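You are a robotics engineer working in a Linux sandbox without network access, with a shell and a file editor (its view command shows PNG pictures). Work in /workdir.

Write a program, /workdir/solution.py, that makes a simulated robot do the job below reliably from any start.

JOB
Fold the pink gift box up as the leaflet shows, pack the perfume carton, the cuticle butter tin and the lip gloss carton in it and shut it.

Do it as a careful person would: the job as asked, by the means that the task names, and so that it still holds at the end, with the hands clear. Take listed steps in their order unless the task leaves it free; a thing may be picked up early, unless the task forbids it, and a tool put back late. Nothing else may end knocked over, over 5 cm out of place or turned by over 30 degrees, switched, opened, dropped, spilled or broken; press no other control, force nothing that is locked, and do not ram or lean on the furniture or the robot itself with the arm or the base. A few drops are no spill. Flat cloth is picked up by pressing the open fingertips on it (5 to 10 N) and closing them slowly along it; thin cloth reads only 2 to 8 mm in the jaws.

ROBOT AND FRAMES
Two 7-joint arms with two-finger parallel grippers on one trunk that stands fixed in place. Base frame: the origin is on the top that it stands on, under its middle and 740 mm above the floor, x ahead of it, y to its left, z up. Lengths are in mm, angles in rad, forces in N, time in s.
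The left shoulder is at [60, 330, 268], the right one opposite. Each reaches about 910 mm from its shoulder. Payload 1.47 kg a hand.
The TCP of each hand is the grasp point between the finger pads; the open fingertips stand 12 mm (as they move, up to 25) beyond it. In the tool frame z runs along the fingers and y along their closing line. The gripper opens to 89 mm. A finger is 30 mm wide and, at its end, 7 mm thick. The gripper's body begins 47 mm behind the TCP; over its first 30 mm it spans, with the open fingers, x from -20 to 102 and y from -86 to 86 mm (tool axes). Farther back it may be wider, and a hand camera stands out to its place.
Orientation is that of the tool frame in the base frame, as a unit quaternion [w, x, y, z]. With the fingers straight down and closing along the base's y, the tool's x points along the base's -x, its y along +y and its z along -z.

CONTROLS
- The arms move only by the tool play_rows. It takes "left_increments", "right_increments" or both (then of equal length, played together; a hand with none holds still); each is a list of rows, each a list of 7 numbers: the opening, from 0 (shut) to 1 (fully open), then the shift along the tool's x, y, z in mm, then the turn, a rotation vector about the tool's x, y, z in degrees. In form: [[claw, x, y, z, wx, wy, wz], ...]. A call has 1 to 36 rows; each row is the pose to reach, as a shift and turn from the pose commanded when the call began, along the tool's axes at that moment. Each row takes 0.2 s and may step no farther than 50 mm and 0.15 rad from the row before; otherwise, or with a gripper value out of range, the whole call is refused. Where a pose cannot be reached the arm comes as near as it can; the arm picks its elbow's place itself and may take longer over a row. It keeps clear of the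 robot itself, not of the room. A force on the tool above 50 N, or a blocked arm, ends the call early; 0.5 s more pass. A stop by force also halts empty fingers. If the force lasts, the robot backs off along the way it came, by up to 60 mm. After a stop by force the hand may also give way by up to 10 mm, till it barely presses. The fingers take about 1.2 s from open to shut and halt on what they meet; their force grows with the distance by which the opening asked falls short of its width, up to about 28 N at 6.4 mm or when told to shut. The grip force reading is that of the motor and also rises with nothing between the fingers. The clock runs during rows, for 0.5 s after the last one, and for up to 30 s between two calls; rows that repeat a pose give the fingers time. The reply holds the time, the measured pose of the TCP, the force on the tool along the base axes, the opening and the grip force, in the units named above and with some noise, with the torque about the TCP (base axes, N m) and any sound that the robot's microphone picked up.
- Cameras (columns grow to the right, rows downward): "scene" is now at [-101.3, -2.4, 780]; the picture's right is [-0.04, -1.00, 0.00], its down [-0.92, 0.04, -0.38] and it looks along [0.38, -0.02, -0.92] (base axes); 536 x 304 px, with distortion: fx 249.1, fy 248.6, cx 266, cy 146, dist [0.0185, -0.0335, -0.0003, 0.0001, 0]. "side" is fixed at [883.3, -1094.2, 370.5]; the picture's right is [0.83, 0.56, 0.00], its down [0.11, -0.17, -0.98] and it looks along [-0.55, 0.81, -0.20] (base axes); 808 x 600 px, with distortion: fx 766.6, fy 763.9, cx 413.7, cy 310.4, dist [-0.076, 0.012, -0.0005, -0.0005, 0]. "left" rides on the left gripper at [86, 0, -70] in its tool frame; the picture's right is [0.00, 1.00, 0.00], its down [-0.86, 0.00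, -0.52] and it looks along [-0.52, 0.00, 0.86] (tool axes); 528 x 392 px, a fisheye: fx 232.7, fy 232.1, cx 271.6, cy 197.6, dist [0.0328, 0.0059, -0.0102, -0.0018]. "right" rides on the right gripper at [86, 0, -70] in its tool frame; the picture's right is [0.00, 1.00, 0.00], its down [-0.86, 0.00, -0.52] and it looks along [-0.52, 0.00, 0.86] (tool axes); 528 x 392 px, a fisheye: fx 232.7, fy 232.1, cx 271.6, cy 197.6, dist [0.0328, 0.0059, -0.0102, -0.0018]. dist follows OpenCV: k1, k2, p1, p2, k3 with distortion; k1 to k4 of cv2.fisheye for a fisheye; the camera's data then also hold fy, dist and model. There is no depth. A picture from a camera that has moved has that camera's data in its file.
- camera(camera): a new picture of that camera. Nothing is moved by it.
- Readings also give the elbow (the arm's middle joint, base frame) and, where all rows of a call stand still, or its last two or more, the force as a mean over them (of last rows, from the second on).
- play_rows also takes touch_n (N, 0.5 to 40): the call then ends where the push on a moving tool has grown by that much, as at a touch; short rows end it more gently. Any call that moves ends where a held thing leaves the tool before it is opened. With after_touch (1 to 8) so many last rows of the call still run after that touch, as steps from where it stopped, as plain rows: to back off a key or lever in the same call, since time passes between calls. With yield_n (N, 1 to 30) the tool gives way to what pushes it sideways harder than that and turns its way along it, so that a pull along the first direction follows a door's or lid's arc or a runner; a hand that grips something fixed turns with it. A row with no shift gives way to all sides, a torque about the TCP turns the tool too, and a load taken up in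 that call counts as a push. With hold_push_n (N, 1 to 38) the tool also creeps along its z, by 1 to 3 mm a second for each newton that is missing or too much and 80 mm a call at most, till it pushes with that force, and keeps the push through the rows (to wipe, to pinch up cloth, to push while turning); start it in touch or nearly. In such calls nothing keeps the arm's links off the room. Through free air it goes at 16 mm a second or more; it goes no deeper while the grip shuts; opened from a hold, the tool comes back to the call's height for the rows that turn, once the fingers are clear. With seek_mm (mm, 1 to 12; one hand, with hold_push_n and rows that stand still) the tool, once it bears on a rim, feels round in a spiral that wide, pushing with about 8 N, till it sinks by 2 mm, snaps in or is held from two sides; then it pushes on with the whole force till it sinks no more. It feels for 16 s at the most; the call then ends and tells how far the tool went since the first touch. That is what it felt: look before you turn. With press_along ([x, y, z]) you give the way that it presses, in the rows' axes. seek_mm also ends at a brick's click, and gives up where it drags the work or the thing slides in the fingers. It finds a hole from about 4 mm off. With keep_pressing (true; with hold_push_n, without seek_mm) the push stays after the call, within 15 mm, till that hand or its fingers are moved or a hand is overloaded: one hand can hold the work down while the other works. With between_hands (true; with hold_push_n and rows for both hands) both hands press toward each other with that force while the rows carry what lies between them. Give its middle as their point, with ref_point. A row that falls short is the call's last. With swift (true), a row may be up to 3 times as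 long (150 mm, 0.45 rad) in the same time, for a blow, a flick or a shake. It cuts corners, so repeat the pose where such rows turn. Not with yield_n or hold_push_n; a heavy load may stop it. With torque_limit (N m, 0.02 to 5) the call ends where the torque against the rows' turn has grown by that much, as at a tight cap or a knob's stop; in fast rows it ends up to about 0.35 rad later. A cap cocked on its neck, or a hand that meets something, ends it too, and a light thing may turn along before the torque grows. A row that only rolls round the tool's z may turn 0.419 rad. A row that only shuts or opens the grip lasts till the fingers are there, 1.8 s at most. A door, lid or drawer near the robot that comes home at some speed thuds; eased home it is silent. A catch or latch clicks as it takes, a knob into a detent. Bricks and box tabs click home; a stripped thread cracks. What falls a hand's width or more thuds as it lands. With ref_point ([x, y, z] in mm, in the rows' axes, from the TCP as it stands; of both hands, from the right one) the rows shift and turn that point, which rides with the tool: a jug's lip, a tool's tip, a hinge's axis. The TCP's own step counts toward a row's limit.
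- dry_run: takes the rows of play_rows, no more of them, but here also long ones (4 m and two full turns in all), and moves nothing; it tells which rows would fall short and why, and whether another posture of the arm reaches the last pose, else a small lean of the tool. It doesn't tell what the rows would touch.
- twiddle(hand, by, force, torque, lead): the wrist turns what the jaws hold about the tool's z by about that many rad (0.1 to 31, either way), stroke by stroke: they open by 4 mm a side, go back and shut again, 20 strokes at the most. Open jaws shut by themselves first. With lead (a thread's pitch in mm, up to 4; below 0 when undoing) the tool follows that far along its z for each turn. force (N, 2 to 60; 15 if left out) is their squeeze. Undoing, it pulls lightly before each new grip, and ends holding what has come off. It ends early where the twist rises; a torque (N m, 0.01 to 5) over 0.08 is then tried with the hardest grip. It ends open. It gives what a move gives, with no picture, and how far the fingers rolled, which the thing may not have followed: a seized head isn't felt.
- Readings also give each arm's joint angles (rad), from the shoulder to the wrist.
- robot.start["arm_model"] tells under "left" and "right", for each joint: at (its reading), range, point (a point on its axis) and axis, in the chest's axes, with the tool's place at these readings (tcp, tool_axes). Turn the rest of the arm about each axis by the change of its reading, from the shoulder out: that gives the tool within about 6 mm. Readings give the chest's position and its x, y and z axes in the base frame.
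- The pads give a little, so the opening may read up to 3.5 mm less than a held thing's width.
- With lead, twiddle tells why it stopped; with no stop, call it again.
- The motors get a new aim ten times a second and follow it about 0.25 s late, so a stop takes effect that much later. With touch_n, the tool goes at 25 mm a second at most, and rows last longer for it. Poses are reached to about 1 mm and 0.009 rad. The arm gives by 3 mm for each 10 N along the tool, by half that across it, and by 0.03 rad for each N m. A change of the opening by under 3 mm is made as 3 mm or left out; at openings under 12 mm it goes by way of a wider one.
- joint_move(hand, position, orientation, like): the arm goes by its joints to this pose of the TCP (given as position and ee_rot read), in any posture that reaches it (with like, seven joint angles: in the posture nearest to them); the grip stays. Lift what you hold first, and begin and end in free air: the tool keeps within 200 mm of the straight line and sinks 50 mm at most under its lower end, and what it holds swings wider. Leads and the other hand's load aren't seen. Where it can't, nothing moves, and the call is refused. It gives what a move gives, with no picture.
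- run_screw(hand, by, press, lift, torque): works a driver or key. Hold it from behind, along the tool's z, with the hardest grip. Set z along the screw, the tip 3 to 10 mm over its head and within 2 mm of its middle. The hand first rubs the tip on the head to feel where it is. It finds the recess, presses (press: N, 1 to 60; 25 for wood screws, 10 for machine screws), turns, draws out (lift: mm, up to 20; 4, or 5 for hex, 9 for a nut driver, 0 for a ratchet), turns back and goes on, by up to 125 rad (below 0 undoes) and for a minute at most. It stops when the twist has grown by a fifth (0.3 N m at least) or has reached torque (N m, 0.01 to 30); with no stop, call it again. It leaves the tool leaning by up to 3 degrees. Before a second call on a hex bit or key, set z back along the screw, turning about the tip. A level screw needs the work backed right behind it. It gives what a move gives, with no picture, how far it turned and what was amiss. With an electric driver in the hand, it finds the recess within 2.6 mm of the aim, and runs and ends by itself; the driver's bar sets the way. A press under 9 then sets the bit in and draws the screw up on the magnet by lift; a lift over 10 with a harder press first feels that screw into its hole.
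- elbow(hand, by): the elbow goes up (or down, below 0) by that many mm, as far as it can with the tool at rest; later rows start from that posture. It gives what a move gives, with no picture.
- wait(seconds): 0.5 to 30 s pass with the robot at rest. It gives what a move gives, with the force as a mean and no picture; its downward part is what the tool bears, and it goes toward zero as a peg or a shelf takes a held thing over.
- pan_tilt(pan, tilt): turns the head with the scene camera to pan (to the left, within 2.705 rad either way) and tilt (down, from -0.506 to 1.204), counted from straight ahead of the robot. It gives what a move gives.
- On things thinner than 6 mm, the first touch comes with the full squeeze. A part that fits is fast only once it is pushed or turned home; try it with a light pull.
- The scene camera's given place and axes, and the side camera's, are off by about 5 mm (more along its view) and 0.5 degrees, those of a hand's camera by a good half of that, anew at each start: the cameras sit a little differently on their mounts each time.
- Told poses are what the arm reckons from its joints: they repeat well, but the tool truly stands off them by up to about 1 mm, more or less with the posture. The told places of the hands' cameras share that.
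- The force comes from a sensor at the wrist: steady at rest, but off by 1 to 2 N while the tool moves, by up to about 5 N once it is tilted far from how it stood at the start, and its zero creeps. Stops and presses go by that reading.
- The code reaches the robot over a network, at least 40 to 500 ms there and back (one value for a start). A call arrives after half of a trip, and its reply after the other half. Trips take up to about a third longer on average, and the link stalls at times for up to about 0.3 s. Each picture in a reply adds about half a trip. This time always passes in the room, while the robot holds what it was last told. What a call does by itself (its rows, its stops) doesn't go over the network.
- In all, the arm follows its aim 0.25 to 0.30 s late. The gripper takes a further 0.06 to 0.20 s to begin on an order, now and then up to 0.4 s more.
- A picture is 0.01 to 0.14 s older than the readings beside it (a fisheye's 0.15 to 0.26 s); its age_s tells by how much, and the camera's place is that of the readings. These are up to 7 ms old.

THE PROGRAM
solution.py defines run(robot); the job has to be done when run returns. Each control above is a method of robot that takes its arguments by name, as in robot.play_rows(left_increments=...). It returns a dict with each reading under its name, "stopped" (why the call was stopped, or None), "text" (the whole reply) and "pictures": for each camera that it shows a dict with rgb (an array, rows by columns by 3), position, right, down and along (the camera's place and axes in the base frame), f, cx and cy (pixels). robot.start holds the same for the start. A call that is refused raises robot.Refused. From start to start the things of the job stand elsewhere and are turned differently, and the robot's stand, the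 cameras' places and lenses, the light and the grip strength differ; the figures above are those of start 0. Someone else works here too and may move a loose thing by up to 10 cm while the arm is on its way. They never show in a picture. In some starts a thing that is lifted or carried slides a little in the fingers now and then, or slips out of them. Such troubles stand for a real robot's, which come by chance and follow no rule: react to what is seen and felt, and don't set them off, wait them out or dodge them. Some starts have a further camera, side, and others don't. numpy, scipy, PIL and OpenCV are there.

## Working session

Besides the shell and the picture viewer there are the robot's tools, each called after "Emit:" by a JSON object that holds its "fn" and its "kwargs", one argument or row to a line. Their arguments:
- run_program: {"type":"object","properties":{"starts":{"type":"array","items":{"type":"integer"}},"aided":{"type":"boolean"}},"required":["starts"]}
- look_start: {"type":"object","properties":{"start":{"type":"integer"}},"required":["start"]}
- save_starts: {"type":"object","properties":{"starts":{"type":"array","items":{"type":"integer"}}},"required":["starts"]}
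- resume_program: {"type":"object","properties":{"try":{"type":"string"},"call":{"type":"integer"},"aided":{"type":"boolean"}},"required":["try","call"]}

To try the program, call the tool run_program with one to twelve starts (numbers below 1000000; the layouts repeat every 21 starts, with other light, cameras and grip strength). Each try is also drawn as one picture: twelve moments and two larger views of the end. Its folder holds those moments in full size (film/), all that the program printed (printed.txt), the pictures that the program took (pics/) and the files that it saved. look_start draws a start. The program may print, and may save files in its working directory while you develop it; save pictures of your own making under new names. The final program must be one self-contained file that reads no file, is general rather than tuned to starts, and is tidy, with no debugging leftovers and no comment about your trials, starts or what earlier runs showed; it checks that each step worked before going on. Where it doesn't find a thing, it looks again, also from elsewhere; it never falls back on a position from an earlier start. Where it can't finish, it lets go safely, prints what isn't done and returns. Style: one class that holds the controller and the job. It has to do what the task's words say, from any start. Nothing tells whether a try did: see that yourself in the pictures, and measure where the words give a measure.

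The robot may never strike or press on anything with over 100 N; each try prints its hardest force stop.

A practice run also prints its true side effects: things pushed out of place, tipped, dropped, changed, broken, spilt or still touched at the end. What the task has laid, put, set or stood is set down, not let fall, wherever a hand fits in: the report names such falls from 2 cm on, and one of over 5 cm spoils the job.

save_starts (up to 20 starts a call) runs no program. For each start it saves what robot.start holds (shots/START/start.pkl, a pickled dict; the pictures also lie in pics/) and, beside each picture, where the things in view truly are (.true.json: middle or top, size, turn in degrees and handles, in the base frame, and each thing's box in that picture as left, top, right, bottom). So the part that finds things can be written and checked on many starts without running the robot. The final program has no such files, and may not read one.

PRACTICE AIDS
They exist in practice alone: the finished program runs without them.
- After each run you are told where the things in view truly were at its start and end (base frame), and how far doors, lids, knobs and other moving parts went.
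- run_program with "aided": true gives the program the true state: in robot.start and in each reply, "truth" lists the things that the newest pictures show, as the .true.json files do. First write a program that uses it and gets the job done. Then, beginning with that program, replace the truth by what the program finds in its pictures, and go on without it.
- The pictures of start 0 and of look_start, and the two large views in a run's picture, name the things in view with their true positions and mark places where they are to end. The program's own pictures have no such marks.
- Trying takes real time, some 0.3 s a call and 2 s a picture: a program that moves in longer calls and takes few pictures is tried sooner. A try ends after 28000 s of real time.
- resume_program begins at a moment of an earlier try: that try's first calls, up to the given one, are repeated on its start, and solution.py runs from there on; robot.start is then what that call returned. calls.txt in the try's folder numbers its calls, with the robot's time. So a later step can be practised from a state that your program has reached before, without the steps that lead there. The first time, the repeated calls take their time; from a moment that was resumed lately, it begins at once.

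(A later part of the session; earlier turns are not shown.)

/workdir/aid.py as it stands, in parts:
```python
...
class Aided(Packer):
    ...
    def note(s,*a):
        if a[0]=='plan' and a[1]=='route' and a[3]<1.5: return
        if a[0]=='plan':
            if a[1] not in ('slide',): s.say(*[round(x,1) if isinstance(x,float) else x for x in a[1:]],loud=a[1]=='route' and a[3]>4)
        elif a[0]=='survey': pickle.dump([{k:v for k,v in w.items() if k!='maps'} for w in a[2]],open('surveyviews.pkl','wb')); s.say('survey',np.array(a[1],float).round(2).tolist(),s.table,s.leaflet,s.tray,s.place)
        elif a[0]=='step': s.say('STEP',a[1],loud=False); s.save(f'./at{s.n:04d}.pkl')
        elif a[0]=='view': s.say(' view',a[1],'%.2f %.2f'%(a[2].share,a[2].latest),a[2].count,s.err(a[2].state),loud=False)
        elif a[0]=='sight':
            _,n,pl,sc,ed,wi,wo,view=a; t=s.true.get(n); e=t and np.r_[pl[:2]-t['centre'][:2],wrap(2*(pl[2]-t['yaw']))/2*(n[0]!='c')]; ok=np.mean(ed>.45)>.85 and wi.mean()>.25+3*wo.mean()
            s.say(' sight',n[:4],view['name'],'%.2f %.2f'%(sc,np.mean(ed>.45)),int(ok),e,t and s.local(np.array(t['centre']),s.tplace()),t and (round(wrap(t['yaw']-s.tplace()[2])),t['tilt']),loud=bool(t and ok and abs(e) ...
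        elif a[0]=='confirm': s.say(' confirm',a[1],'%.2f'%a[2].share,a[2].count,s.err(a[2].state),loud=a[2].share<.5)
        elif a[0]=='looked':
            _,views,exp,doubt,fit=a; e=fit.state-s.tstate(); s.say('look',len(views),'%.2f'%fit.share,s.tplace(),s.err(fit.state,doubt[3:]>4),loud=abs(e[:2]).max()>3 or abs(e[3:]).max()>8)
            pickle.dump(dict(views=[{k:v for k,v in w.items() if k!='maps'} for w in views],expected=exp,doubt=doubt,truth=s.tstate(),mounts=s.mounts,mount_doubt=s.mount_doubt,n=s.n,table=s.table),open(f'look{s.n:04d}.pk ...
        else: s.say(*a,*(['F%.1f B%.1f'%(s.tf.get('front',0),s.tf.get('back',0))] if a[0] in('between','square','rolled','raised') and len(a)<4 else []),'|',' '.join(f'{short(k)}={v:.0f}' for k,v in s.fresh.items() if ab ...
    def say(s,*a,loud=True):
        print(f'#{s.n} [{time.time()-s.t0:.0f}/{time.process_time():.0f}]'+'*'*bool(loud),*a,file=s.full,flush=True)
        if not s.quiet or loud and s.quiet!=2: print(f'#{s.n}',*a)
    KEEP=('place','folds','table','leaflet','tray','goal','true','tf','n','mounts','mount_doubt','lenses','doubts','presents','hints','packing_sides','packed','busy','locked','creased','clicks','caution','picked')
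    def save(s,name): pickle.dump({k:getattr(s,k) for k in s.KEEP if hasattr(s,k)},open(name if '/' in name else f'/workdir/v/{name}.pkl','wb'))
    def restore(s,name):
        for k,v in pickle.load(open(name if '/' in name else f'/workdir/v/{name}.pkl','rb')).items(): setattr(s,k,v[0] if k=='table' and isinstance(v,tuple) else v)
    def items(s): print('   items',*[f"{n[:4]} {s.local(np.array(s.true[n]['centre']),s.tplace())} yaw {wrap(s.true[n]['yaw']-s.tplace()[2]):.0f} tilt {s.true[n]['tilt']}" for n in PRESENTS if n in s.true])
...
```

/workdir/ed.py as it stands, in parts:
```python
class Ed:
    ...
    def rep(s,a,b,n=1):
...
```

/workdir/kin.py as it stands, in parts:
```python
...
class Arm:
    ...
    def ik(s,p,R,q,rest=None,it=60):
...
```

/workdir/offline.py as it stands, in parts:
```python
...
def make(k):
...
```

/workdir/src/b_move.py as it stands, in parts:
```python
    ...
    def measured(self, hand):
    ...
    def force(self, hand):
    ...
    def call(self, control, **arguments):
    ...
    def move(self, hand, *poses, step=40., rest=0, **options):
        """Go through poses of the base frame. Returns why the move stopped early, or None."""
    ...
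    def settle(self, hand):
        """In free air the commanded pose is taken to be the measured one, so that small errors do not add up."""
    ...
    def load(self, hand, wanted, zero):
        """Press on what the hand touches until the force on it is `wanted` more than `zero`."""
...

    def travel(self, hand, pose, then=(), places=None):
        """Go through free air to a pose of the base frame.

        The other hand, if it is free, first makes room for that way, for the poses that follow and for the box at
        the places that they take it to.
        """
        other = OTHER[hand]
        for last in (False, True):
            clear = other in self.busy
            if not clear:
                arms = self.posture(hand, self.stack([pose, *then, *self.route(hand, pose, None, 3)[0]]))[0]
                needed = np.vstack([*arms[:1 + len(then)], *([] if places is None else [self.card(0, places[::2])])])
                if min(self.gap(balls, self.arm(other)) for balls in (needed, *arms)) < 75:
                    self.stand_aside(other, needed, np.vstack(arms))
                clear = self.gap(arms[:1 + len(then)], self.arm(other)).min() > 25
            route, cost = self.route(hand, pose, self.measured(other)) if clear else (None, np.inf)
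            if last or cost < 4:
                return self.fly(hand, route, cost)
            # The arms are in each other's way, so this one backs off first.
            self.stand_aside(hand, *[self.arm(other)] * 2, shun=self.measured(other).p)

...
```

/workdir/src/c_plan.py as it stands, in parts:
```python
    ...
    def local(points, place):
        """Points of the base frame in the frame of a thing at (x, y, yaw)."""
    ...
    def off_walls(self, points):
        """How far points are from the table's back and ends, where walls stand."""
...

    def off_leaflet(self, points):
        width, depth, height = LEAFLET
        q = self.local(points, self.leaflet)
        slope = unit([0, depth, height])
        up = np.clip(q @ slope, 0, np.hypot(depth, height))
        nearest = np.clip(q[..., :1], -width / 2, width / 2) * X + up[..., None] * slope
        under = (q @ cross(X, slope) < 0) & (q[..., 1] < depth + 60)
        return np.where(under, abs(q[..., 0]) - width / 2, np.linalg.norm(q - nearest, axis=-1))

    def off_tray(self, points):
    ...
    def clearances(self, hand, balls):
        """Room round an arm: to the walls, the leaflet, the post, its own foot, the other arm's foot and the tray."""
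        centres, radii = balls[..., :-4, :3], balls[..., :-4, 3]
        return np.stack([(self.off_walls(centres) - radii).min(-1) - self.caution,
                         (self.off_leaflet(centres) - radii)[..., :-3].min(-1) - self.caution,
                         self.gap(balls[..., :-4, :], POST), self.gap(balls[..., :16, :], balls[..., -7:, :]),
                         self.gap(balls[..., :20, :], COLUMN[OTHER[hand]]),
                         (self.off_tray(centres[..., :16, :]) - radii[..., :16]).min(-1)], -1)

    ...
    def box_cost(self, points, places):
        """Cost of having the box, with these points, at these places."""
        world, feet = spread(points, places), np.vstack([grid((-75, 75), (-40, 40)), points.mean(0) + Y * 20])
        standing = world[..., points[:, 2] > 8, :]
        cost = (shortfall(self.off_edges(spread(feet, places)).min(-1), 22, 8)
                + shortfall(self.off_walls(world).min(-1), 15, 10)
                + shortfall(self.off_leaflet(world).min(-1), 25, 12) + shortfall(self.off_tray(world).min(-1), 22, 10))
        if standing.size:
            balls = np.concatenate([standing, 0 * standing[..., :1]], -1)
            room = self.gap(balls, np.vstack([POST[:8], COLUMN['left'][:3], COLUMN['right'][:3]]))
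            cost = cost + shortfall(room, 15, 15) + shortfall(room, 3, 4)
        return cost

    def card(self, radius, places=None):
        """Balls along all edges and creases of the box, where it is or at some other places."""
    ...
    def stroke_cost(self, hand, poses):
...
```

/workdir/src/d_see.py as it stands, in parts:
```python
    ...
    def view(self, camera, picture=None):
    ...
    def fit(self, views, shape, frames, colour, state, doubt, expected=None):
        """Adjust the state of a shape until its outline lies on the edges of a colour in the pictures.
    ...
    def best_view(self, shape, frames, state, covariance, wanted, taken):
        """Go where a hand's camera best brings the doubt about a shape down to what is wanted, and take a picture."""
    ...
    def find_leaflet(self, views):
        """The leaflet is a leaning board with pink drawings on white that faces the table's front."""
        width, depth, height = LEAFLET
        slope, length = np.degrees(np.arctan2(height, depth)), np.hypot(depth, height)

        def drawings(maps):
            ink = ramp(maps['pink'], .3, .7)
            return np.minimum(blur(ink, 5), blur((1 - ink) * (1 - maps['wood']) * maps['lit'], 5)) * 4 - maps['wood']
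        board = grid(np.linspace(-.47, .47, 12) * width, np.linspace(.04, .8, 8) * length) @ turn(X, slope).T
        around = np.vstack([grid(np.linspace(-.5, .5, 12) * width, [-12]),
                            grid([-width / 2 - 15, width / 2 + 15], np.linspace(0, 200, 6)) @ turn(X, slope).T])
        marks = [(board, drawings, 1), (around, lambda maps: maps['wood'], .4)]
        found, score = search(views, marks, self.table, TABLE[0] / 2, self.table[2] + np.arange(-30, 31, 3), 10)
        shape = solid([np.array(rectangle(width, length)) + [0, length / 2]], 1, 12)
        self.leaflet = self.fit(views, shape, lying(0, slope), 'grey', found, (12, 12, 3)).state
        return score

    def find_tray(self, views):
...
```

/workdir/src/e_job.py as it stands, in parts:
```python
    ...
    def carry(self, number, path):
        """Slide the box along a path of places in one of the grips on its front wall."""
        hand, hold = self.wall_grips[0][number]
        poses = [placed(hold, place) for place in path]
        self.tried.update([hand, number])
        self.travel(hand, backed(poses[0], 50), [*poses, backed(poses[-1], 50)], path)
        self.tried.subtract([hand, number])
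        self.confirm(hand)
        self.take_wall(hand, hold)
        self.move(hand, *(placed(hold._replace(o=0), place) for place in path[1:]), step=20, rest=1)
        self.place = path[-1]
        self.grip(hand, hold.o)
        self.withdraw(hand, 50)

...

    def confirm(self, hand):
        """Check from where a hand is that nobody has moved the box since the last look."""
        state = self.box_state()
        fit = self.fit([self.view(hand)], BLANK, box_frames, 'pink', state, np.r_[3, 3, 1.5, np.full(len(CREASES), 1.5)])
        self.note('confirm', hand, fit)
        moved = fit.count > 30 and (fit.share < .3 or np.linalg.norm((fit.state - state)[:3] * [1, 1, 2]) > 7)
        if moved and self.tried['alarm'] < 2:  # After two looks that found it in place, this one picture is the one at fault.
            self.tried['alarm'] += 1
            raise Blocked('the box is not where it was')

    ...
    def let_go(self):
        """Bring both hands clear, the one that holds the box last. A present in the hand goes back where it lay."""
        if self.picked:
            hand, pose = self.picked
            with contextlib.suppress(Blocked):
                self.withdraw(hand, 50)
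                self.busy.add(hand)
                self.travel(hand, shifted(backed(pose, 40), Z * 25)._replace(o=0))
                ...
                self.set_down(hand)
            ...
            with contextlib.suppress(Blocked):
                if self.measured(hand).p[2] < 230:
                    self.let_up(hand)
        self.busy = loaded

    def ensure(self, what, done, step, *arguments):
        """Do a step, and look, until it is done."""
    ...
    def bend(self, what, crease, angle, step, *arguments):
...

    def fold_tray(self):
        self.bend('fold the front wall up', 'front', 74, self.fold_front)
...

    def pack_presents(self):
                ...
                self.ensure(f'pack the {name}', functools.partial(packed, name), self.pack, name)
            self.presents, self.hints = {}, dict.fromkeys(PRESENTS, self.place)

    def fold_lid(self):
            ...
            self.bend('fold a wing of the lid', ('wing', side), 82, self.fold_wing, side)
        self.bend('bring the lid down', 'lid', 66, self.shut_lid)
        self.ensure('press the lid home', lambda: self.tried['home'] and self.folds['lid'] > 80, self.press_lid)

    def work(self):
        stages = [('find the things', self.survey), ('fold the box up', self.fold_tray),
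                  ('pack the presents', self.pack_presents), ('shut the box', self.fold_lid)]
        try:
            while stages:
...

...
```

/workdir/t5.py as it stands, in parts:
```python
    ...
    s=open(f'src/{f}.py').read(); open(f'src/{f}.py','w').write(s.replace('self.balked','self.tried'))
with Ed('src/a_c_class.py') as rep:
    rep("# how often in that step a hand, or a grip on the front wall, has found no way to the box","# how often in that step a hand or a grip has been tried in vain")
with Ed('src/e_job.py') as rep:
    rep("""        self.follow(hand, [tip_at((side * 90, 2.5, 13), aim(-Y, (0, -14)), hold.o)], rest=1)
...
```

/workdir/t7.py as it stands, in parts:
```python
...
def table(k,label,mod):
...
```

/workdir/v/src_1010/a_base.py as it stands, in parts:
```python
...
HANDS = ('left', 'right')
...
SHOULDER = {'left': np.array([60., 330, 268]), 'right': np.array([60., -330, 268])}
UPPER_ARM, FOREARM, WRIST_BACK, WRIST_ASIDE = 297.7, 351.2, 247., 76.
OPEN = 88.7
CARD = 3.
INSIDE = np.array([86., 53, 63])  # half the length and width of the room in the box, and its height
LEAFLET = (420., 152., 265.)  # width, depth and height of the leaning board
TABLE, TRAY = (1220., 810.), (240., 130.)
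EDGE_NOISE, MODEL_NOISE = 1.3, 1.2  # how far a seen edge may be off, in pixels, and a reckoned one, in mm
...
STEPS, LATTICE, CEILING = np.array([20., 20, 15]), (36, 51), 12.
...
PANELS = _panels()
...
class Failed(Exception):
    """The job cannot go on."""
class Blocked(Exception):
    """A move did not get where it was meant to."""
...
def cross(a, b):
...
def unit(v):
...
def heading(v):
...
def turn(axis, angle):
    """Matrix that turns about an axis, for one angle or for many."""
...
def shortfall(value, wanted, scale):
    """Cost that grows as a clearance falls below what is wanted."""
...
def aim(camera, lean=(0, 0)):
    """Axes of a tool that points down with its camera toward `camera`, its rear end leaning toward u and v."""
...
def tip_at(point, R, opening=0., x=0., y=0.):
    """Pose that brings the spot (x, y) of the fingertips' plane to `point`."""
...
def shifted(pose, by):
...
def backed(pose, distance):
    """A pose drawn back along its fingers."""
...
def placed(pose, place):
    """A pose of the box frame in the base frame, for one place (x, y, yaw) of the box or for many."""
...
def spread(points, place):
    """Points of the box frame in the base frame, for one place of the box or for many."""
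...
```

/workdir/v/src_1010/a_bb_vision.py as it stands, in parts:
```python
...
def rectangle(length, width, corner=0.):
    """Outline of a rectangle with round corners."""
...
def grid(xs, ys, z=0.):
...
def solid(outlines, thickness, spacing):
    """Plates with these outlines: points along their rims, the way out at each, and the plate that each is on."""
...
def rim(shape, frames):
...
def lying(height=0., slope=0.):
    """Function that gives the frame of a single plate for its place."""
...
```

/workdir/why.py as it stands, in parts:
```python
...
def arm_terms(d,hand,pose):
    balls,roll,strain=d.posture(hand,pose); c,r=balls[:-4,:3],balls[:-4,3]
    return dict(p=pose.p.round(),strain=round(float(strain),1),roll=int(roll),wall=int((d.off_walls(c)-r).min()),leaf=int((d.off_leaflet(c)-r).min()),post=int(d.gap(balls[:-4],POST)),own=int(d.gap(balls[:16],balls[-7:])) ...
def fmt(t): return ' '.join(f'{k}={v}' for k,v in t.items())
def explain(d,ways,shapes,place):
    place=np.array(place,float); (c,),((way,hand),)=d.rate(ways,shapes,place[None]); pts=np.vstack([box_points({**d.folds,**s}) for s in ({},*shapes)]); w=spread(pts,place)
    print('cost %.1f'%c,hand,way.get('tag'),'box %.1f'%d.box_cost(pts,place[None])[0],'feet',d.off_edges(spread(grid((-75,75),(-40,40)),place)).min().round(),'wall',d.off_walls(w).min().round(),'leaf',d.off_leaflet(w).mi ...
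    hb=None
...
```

```bash
cd /workdir && cat src/a_bb_vision.py
```

```text
def ramp(value, low, high):
    return np.clip((value - low) / (high - low), 0, 1)


def blur(image, width):
    return cv2.GaussianBlur(image, (0, 0), width)


def colours(rgb):
    """Maps that are about 1 where a picture shows a thing's colour, and about 0 round it.

    Tints are measured from those of the wood and of the grey things in the same picture, whatever the light.
    """
    r, g, b = channels = np.moveaxis(np.log(blur(rgb.astype(np.float32), .7) + 4), -1, 0)
    contrast = np.sqrt(np.square(np.gradient(channels, axis=(1, 2))).sum((0, 1)))
    pink, yellow = .92 * r - 1.3 * g + .38 * b, .38 * r + .54 * g - .92 * b
    bright = g > min(3.7, np.median(g))
    wooden = bright & (yellow > np.percentile(yellow[bright], 82))
    pink, light = pink - np.median(pink[wooden]), g - np.median(g[wooden])
    yellow = yellow - np.percentile(yellow[bright & (abs(pink) < .07)], 8)
    lit, plain = ramp(light, -1.9, -1.5), ramp(abs(pink), .16, .08)
    maps = {
        'lit': lit,
        'edge': contrast / (contrast + .1),
        'pink': pink / .25 * lit,
        'wood': ramp(yellow + 2.5 * np.minimum(pink, 0), .08, .2) * plain * lit,
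        'grey': 1 - yellow / .25,
        'table': np.maximum(np.clip(yellow / max(np.median(yellow[wooden]), .25), 0, 1) * plain, ramp(pink, .1, .18)) * lit,
        'perfume carton': ramp(light, -.4, .15) * ramp(yellow, 0, .07) * ramp(yellow, .31, .22) * plain,
        'cuticle butter tin': ramp(-pink, .1, .4),
        'lip gloss carton': np.minimum(ramp(-yellow - pink / 4, 0, .09), ramp(pink, .03, .17)),
    }
    return {name: image.astype(np.float32) for name, image in maps.items()}


def project(view, points):
    """Pixels at which a camera sees points of the base frame. Those out of its sight come to lie off the picture."""
    x, y, z = np.moveaxis((points - view['position']) @ view['axes'], -1, 0)
    aside, k = np.hypot(x, y) + 1e-9, view['dist']
    angle = np.arctan2(aside, z)
    if view['model'] == 'fisheye':
        radius = angle * np.polyval([k[3], k[2], k[1], k[0], 1], angle ** 2)
    else:
        radius = np.tan(np.minimum(angle, 1))
        radius = radius * np.polyval([k[4], k[1], k[0], 1], radius ** 2)
    pixels = np.stack([view['cx'] + view['f'] * radius * x / aside, view['cy'] + view['fy'] * radius * y / aside], -1)
    return np.where((angle < (1.04 if view['model'] == 'fisheye' else .92))[..., None], pixels, -9)


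def sample(image, pixels):
    """Values of an image at a table of pixels; zero off the picture."""
    return cv2.remap(image, pixels.astype(np.float32), None, cv2.INTER_LINEAR)


def rectangle(length, width, corner=0.):
    """Outline of a rectangle with round corners."""
    return [(np.sign(cos(quarter)) * (length / 2 - corner) + corner * cos(quarter + by),
             np.sign(sin(quarter)) * (width / 2 - corner) + corner * sin(quarter + by))
            for quarter in (45, 135, 225, 315) for by in ((-45, -22.5, 0, 22.5, 45) if corner else (0,))]


def grid(xs, ys, z=0.):
    return np.array([(x, y, z) for x in xs for y in ys], float)


def solid(outlines, thickness, spacing):
    """Plates with these outlines: points along their rims, the way out at each, and the plate that each is on."""
    rims = []
    for plate, outline in enumerate(outlines):
        corners = np.c_[outline, np.full(len(outline), thickness / 2)]
        for start, end in zip(corners, np.roll(corners, -1, 0)):
            out = unit(cross(end - start, Z))
            count = round(np.linalg.norm(end - start) / spacing)
            rims += [(start + (end - start) * (k + .5) / count, out * np.sign(out @ (start - corners.mean(0))), plate)
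                     for k in range(count)]
    return Solid(thickness, *map(np.array, zip(*rims)))


def rim(shape, frames):
    R, t = frames
    return np.einsum('nij,nj->ni', R[shape.plates], shape.points) + t[shape.plates]


def covers(shape, frames, eye, rays, length=np.inf):
    """Which rays from `eye` meet a shape within so many times their length."""
    met = np.zeros(len(rays), bool)
    for plate, (R, t) in enumerate(zip(*frames)):
        start, ways = (eye - t) @ R, rays @ R + 1e-9
        far = (shape.thickness / 2 - start[2]) / ways[:, 2]
        own = shape.plates == plate
        beyond = (start + ways * far[:, None]) @ shape.outs[own].T - dot(shape.points[own], shape.outs[own])
        met |= (far > 0) & (far < length) & (beyond.max(1) < .5)
    return met


def contour(shape, frames, eye):
    """The outline of a shape's faces as seen from `eye`: which rim points are on it, where, and the way across it."""
    R, middle = frames[0][shape.plates], rim(shape, frames)
    out, up, rays = np.einsum('nij,nj->ni', R, shape.outs), R[:, :, 2], unit(middle - eye)
    facing = dot(rays, up)
    below = (facing > 0) != (dot(rays, out) < 0) * (shape.thickness > CARD)
    points = middle + up * np.where(below, -.5, .5)[:, None] * shape.thickness
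    across = unit(cross(rays, cross(up, out)))
    across *= np.sign(dot(across, out))[:, None]
    on = abs(facing) > .12
    for far in (3, 8):
        on &= ~covers(shape, frames, eye, points + far * across - eye)
    return on, points[on], across[on]


def hidden(eye, points, balls):
    """Which points lie behind one of the balls."""
    rays, centres = points - eye, balls[:, :3] - eye
    along = unit(rays) @ centres.T
    return ((dot(centres, centres) - along ** 2 < balls[:, 3] ** 2) & (along > 0)
            & (along < np.linalg.norm(rays, axis=1)[:, None])).any(1)


def framed(view, column, row):
    """Which pixels lie well within a camera's picture, and not where its own gripper may show."""
    aside = abs(column - view['cx'])
    last = view['cy'] * 2 - 12 if view['name'] == 'scene' else np.where(aside > 175, 320, 222)
    return (row > 10) & (row < last) & (aside < view['cx'] - 20)


def in_sight(view, points):
    """Which points are in a camera's picture and not behind the robot."""
    return framed(view, *project(view, points).T) & ~hidden(view['position'], points, view['balls'])


def find_edges(view, colour, points, across, span):
    """By how many pixels the edge of a colour lies out across an expected outline, and how clear it is."""
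    steps, rows = np.arange(-span - 8, span + 9), np.arange(len(points))
    pixel = np.linalg.norm(points - view['position'], axis=1)[:, None, None] / view['f']
    pixels = project(view, points[:, None] + across[:, None] * pixel * steps[:, None])
    values, lit = (sample(view['maps'][name], pixels) for name in (colour, 'lit'))

    def mean(profile, first, last):
        return np.mean([profile[:, 8 + k:9 + k + 2 * span] for k in range(first, last + 1)], 0)
    within, without = mean(values, -4, -2), mean(values, 2, 4)
    slope = np.minimum(mean(values, -2, -1), 1.2) - mean(values, 1, 2)
    clear = np.minimum(np.minimum(within, 1) - without, 1) * (mean(lit, 4, 8) > .8) * (mean(lit, -7, -3) > .8)
    best = (clear + .5 * slope - .25 * (steps[8:-8] / span) ** 2).argmax(1)
    share = (mean(values, -2, 2) - mean(values, 3, 4)) / np.maximum(mean(values, -4, -3) - mean(values, 3, 4), .2)
    return steps[best + 8] + np.clip(5 * share[rows, best] - 2.5, -1.5, 1.5), ramp(clear[rows, best], .25, .5)


def search(views, marks, centre, distance, yaws, cell):
    """Place within `distance` of `centre` at which a thing's marks agree best with the pictures, and how well.

    Each set of marks has points of the thing, a function that scores a picture's colours from -1 to 1, and a weight.
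    """
    cells = int(distance / cell)
    margin = int(max(np.linalg.norm(points[:, :2], axis=1).max() for points, *_ in marks) / cell) + 2
    line = np.arange(-cells - margin, cells + margin + 1) * cell
    plane = np.stack(np.meshgrid(line + centre[0], line + centre[1], 0., indexing='ij'), -1)[:, :, 0]
    totals = np.zeros((len(yaws), 2 * cells + 1, 2 * cells + 1), np.float32)
    for points, score, weight in marks:
        levels = np.round(points[:, 2] / cell) * cell
        images = [score(view['maps']) for view in views]
        for level in np.unique(levels):
            chosen = points[levels == level]
            seen = np.array([sample(image, project(view, plane + Z * chosen[:, 2].mean())) for view, image in zip(views, images)])
            mean = seen.sum(0) / np.maximum(np.minimum(2 * abs(seen), 1).sum(0), 1) * weight / len(points)
            for total, yaw in zip(totals, yaws):
                for i, j in np.round(spread(chosen, (0, 0, yaw))[:, :2] / cell).astype(int) + margin:
                    total += mean[i:i + 2 * cells + 1, j:j + 2 * cells + 1]
    k, i, j = np.unravel_index(totals.argmax(), totals.shape)
    return np.array([centre[0] + (i - cells) * cell, centre[1] + (j - cells) * cell, yaws[k]], float), totals.max()


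def box_frames(state):
    """Turns and shifts of all panels, for a state made of the box's place and its crease angles."""
    frames = panel_frames(dict(zip(CREASES, state[3:])))
    return (turn(Z, state[2]) @ np.array([frames[name][0] for name in PANELS]),
            spread(np.array([frames[name][1] for name in PANELS]), state[:3]))


def lying(height=0., slope=0.):
    """Function that gives the frame of a single plate for its place."""
    return lambda place: ((turn(Z, place[2]) @ turn(X, slope))[None], np.array([[place[0], place[1], height]]))


def present_shape(present):
    """The top of a present, and the function that gives its frame."""
    outline = rectangle(present.length, present.width, present.width / 2 * (present.length == present.width))
    return solid([outline], 0, 4), lying(4 + present.height)


BLANK = solid([outline for *_, outline in PANELS.values()], CARD, 9)
```

```bash
cd /workdir && export OMP_NUM_THREADS=1 && cat > e1.py <<'E'
from ed import Ed
with Ed('src/a_base.py') as rep:
    rep("""LEAFLET = (420., 152., 265.)  # width, depth and height of the leaning board
""","""LEAFLET, SLOPE = (420., 305.5), 60.2  # width and length of the leaning board, and its slope
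""")
with Ed('src/a_bb_vision.py') as rep:
    rep("""BLANK = solid([outline for *_, outline in PANELS.values()], CARD, 9)
""","""BLANK = solid([outline for *_, outline in PANELS.values()], CARD, 9)
BOARD = solid([np.array(rectangle(*LEAFLET)) + [0, LEAFLET[1] / 2]], 1, 12)
""")
with Ed('src/a_c_class.py') as rep:
    rep("""        self.presents, self.hints""","""        self.way_home = []  # places through which the leaflet goes back to where it stood, once it has been moved
        self.reserved = []  # places of the leaflet that the box has to keep off
        self.presents, self.hints""")
with Ed('src/c_plan.py') as rep:
    rep("""    def off_leaflet(self, points):
        width, depth, height = LEAFLET
        q = self.local(points, self.leaflet)
        slope = unit([0, depth, height])
        up = np.clip(q @ slope, 0, np.hypot(depth, height))
        nearest = np.clip(q[..., :1], -width / 2, width / 2) * X + up[..., None] * slope
        under = (q @ cross(X, slope) < 0) & (q[..., 1] < depth + 60)
""","""    def off_leaflet(self, points, place):
        (width, length), q, slope = LEAFLET, self.local(points, place), turn(X, SLOPE) @ Y
        nearest = np.clip(q[..., :1], -width / 2, width / 2) * X + np.clip(q @ slope, 0, length)[..., None] * slope
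        under = (q @ cross(X, slope) < 0) & (q[..., 1] < length * slope[1] + 60)
""")
    rep("(self.off_leaflet(centres) - radii)","(self.off_leaflet(centres, self.leaflet) - radii)")
    rep("""                + shortfall(self.off_walls(world).min(-1), 15, 10)
                + shortfall(self.off_leaflet(world).min(-1), 25, 12) + shortfall(self.off_tray(world).min(-1), 22, 10))
""","""                + shortfall(self.off_walls(world).min(-1), 15, 10) + shortfall(self.off_tray(world).min(-1), 22, 10)
                + sum(shortfall(self.off_leaflet(world, place).min(-1), 25, 12) for place in (self.leaflet, *self.reserved)))
""")
with Ed('src/d_see.py') as rep:
    rep("""        width, depth, height = LEAFLET
        slope, length = np.degrees(np.arctan2(height, depth)), np.hypot(depth, height)
""","""        width, length = LEAFLET
""")
    rep("* length) @ turn(X, slope).T","* length) @ turn(X, SLOPE).T")
    rep("6)) @ turn(X, slope).T","6)) @ turn(X, SLOPE).T")
    rep("""        shape = solid([np.array(rectangle(width, length)) + [0, length / 2]], 1, 12)
        self.leaflet = self.fit(views, shape, lying(0, slope), 'grey', found, (12, 12, 3)).state
        return score
""","""        self.leaflet = self.fit(views, BOARD, lying(0, SLOPE), 'grey', found, (12, 12, 3)).state
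        return score

    def locate_leaflet(self):
        covariance, views = block_diag(np.diag([400., 400, 25]), self.mount_doubt), []
        self.call('pan_tilt', pan=float(np.radians(heading(self.leaflet))), tilt=1.)
        for _ in range(3):
            views.append(self.view('scene'))
            for _ in range(2):
                views.append(self.best_view(BOARD, lying(0, SLOPE), self.leaflet, covariance, np.r_[.3, .3, .1, [np.inf] * 18], views))
            score = self.find_leaflet(views)
            self.note('leaflet', score, views)
            if score > .25:
                return self.leaflet
        raise Failed('the leaflet cannot be made out')
""")
with Ed('src/b_move.py') as rep:
    rep("def travel(self, hand, pose, then=(), places=None):","def travel(self, hand, pose, then=(), cargo=()):")
    rep("""        The other hand, if it is free, first makes room for that way, for the poses that follow and for the box at
        the places that they take it to.
""","""        The other hand, if it is free, first makes room for that way, for the poses that follow and for the balls
        `cargo` round what they will move.
""")
    rep("np.vstack([*arms[:1 + len(then)], *([] if places is None else [self.card(0, places[::2])])])","np.vstack([*arms[:1 + len(then)], *cargo])")
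with Ed('src/e_job.py') as rep:
    rep("[*poses, backed(poses[-1], 50)], path)","[*poses, backed(poses[-1], 50)], self.card(0, path[::2]))")
    rep("""    def confirm(self, hand):""",'''    def slide_leaflet(self, target):
        """Grip the leaflet by its top edge and take it to another place, just off the table."""
        path, options = np.linspace(self.leaflet, target, 7), []
        for hand, along, camera, lean in itertools.product(HANDS, range(-150, 151, 50), (X, -X), (-15, 0, 15)):
            tip = turn(X, SLOPE) @ [along, LEAFLET[1] - 38, -1]
            grip = tip_at(tip, turn(X, SLOPE - 90) @ aim(camera, (lean, 0)))._replace(o=OPEN)
            cost = self.stroke_cost(hand, placed(shifted(grip, Z * 90), path)) + (along / 150) ** 2 + (lean / 30) ** 2
            options.append((cost, hand, grip))
        cost, hand, grip = min(options, key=lambda option: option[0])
        self.note('plan', 'leaflet', cost, hand, grip.p, grip.R[:, 0], target)
        if cost > CEILING:
            raise Blocked('the leaflet is out of reach')
        poses = [placed(grip, place) for place in path]
        outline = np.vstack([rim(BOARD, lying(0, SLOPE)(place))[::4] for place in path])
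        self.travel(hand, shifted(poses[0], Z * 90), poses, np.c_[outline, np.zeros(len(outline))])
        zero = self.force(hand)
        self.busy.add(hand)
        if self.move(hand, poses[0], step=12, touch_n=3):
            raise Blocked('the fingers did not come down over the leaflet')
        self.move(hand, *(poses[0]._replace(o=opening) for opening in np.linspace(40, 0, 9)), rest=2)
        self.note('gripped', self.measured(hand).o, self.force(hand) - zero)
        if not .5 < self.measured(hand).o < 10:
            raise Blocked('the leaflet is not between the fingers')
        if self.move(hand, *(shifted(pose, Z * 6)._replace(o=0) for pose in poses), step=5, touch_n=12):
            raise Blocked('something is in the way of the leaflet')
        self.leaflet = target
        self.note('slid', self.measured(hand).o, self.force(hand) - zero)
        self.move(hand, poses[-1]._replace(o=0), step=2, rest=2)
        self.note('stood', self.measured(hand).o, self.force(hand) - zero)
        self.grip(hand, OPEN)
        self.move(hand, shifted(poses[-1], Z * 90), step=20, rest=1)
        self.settle(hand)
        self.busy.discard(hand)

    def confirm(self, hand):''')
    rep("""                if self.measured(hand).p[2] < 230:""","""                if self.measured(hand).p[2] < 230 or hand in self.busy:""")
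    rep("""    def fold_tray(self):""",'''    def stand_leaflet(self, what, place):
        self.ensure(what, lambda: np.linalg.norm((self.locate_leaflet() - place) * [1, 1, 2]) < 18, self.slide_leaflet, place)

    def make_room(self):
        """If the leaflet stands where both hands have to work, it waits at the table's end until the box is shut."""
        if self.off_leaflet(WORKPLACE, self.leaflet) < 150:
            tray = self.local(spread(grid((-.5, .5), (-.5, .5)) * [*TRAY, 0], self.tray), self.table)
            end = -np.sign(self.local(WORKPLACE, self.table)[0]) * (TABLE[0] - LEAFLET[0] - 130) / 2
            place = np.r_[spread(np.array([end, max(55, tray[:, 1].max() + 35), 0]), self.table)[0, :2], self.table[2]]
            self.way_home = np.linspace(place, self.leaflet, 4)[1:]
            self.stand_leaflet('move the leaflet aside', place)

    def tidy_up(self):
        if len(self.way_home):
            self.stand_leaflet('put the leaflet back', self.way_home[-1])

    def fold_tray(self):''')
    rep("""        self.bend('bring the lid down'""","""        self.reserved = self.way_home
        self.bend('bring the lid down'""")
    rep("""        stages = [('find the things', self.survey), ('fold the box up', self.fold_tray),
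                  ('pack the presents', self.pack_presents), ('shut the box', self.fold_lid)]
""","""        stages = [('find the things', self.survey), ('make room', self.make_room), ('fold the box up', self.fold_tray),
                  ('pack the presents', self.pack_presents), ('shut the box', self.fold_lid), ('tidy up', self.tidy_up)]
""")
with Ed('src/a_base.py') as rep:
    rep("""UPPER_ARM, FOREARM,""","""WORKPLACE = np.array([350., 0, 20])  # the middle of the area in which both hands work well
UPPER_ARM, FOREARM,""")
with Ed('aid.py') as rep:
    rep("""        elif a[0]=='step':""","""        elif a[0]=='leaflet':
            t=s.true.get('gift box leaflet'); tp=t and np.r_[spread(np.array([[0,-96.5,0]]),np.r_[t['centre'][:2],t['yaw']])[0,:2],t['yaw']%360]
            s.say(' leaflet','%.2f'%a[1],len(a[2]),s.leaflet,tp,t and t['tilt'])
        elif a[0]=='step':""")
    rep("KEEP=('place',","KEEP=('way_home','reserved','place',")
E
python e1.py && python build.py && sed -i 's/d.off_leaflet(c)/d.off_leaflet(c,d.leaflet)/; s/d.off_leaflet(w)/d.off_leaflet(w,d.leaflet)/' why.py && cat > t9.py <<'E'
from why import *
np.set_printoptions(precision=0,suppress=True,linewidth=200)
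for k in range(20):
    d=make(k); d.stand_leaflet=lambda w,p: go(d,p)
    def go(d,p):
        home=d.leaflet.copy()
        def note(*a): print(k,*[round(x,1) if isinstance(x,float) else x for x in a[2:]],end=' | '); raise Stop
        d.note=note
        for a,b in ((home,p),(p,home)):
            d.leaflet=a
            try: d.slide_leaflet(b)
            except Stop: pass
        print()
    print(k,d.off_leaflet(WORKPLACE,d.leaflet).round(),end=' ')
    d.make_room()
E
python t9.py
```

```text
0 426.0 1 450.0 2 56.0 2 51.0 right [156. 146. 252.] [-1.  0.  0.] [ 389. -502.  270.] | 2 51.5 right [-156.  146.  252.] [1. 0. 0.] [ 393. -142.  266.] | 
3 37.0 3 51.6 right [156. 146. 252.] [-1.  0.  0.] [ 392. -501.  270.] | 3 51.7 right [-156.  146.  252.] [1. 0. 0.] [ 385. -170.  271.] | 
4 28.0 4 58.7 right [156. 146. 252.] [-1.  0.  0.] [ 392. -500.  270.] | 4 51.6 right [-156.  146.  252.] [1. 0. 0.] [ 393. -155.  278.] | 
5 442.0 6 339.0 7 89.0 7 51.0 right [156. 146. 252.] [-1.  0.  0.] [ 343. -550.  270.] | 7 51.1 right [-156.  146.  252.] [1. 0. 0.] [ 343. -297.  267.] | 
8 491.0 9 330.0 10 370.0 11 48.0 11 51.7 right [156. 146. 252.] [-1.  0.  0.] [ 393. -507.  270.] | 11 51.6 right [-156.  146.  252.] [1. 0. 0.] [ 393. -154.  270.] | 
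12 92.0 12 50.9 right [156. 146. 252.] [-1.  0.  0.] [ 392. -502.  270.] | 12 51.7 right [-156.  146.  252.] [1. 0. 0.] [ 369. -239.  253.] | 
13 479.0 14 41.0 14 53.1 right [156. 146. 252.] [-1.  0.  0.] [ 397. -504.  270.] | 14 52.0 right [-156.  146.  252.] [1. 0. 0.] [ 395. -161.  273.] | 
15 458.0 16 71.0 16 51.0 right [156. 146. 252.] [-1.  0.  0.] [ 391. -505.  270.] | 16 51.6 right [-156.  146.  252.] [1. 0. 0.] [ 379. -251.  263.] | 
17 505.0 18 -44.0 18 51.7 right [156. 146. 252.] [-1.  0.  0.] [ 345. -558.  270.] | 18 51.1 right [-156.  146.  252.] [1. 0. 0.] [ 338. -169.  279.] | 
19 54.0 19 52.9 right [156. 146. 252.] [-1.  0.  0.] [ 396. -501.  270.] | 19 51.9 right [-156.  146.  252.] [1. 0. 0.] [ 402. -163.  271.] | 
```

```bash
cd /workdir && export OMP_NUM_THREADS=1 && cat > t9.py <<'E'
from why import *
from kin import Arm
np.set_printoptions(precision=0,suppress=True,linewidth=200)
d=make(18); A=Arm(pickle.load(open('shots/18/start.pkl','rb')),'right')
path=np.linspace(d.leaflet,[345,-558,270],4)
for along,camera,lean in ((0,X,0),(0,-X,0),(0,X,15),(0,X,-15)):
    tip = turn(X, SLOPE) @ [along, LEAFLET[1] - 38, -1]
    grip = tip_at(tip, turn(X, SLOPE - 90) @ aim(camera, (lean, 0)))._replace(o=OPEN)
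    print(along,camera,lean)
    for p in path:
        d.leaflet=p
        P=placed(shifted(grip,Z*90),p); q,e=A.ik(P.p,P.R,np.array([0,.5,0,1.6,0,1.6,0]))
        print('  ',fmt(arm_terms(d,'right',P)[0]),np.round(q*57.3),round(e,1))
E
python t9.py
```

```text
0 [1. 0. 0.] 0
   p=[ 482. -147.  343.] strain=0.1 roll=-104 wall=45 leaf=-229 post=187 own=221 col=468 tray=270 cost=310.8 [ 23.  25.  -4.  64.   8. 120. 102.] 0.0
   p=[ 485. -284.  343.] strain=0.0 roll=-90 wall=41 leaf=-228 post=189 own=216 col=553 tray=269 cost=310.8 [ 13.  18.  -9.  75.   2. 118.  88.] 0.0
   p=[ 488. -421.  343.] strain=0.0 roll=-76 wall=37 leaf=-228 post=197 own=222 col=651 tray=265 cost=310.9 [  4.  20. -16.  73.  -3. 117.  74.] 0.0
   p=[ 491. -558.  343.] strain=0.8 roll=-62 wall=34 leaf=-228 post=208 own=232 col=763 tray=258 cost=311.7 [ -8.  32. -22.  57.  -4. 120.  58.] 0.0
0 [-1. -0. -0.] 0
   p=[ 482. -147.  343.] strain=0.1 roll=75 wall=45 leaf=-229 post=187 own=221 col=462 tray=270 cost=310.8 [  5.  26.  22.  64.  -0. 120. -71.] 0.0
   p=[ 485. -284.  343.] strain=0.0 roll=89 wall=41 leaf=-228 post=189 own=216 col=553 tray=269 cost=310.8 [ -6.  18.  16.  75.  -3. 118. -86.] 0.0
   p=[ 488. -421.  343.] strain=0.0 roll=103 wall=37 leaf=-228 post=197 own=222 col=651 tray=265 cost=310.9 [ -16.   19.   10.   73.   -8.  118. -101.] 0.0
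   p=[ 491. -558.  343.] strain=0.8 roll=117 wall=34 leaf=-228 post=208 own=232 col=763 tray=258 cost=311.7 [ -24.   31.    5.   56.  -14.  121. -114.] 0.0
0 [1. 0. 0.] 15
   p=[ 483. -154.  342.] strain=0.0 roll=-104 wall=39 leaf=-222 post=187 own=235 col=500 tray=270 cost=294.9 [ 17.  20.  -6.  73.  20. 115. 100.] 0.0
   p=[ 486. -291.  342.] strain=0.0 roll=-90 wall=38 leaf=-222 post=193 own=218 col=609 tray=267 cost=294.9 [  7.  18. -12.  76.  15. 118.  86.] 0.0
   p=[ 488. -427.  342.] strain=0.0 roll=-77 wall=38 leaf=-222 post=203 own=210 col=710 tray=261 cost=294.9 [ -3.  24. -18.  67.  11. 123.  72.] 0.0
   p=[ 491. -564.  342.] strain=3.6 roll=-65 wall=39 leaf=-222 post=216 own=183 col=828 tray=254 cost=298.5 [-21.  47. -22.  31.  13. 137.  59.] 0.0
0 [1. 0. 0.] -15
   p=[ 481. -141.  342.] strain=0.6 roll=-101 wall=60 leaf=-222 post=188 own=207 col=412 tray=270 cost=295.4 [ 28.  30.  -2.  58.  -6. 125. 102.] 0.0
   p=[ 484. -278.  342.] strain=0.0 roll=-89 wall=53 leaf=-222 post=187 own=217 col=498 tray=270 cost=294.8 [ 19.  18.  -6.  76. -11. 117.  90.] 0.0
   p=[ 488. -415.  342.] strain=0.0 roll=-76 wall=45 leaf=-222 post=192 own=234 col=594 tray=268 cost=294.8 [ 10.  15. -13.  80. -16. 112.  77.] 0.0
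   p=[ 491. -552.  342.] strain=0.0 roll=-63 wall=39 leaf=-222 post=202 own=259 col=700 tray=262 cost=294.9 [ -0.  22. -20.  73. -18. 108.  63.] 0.0
```

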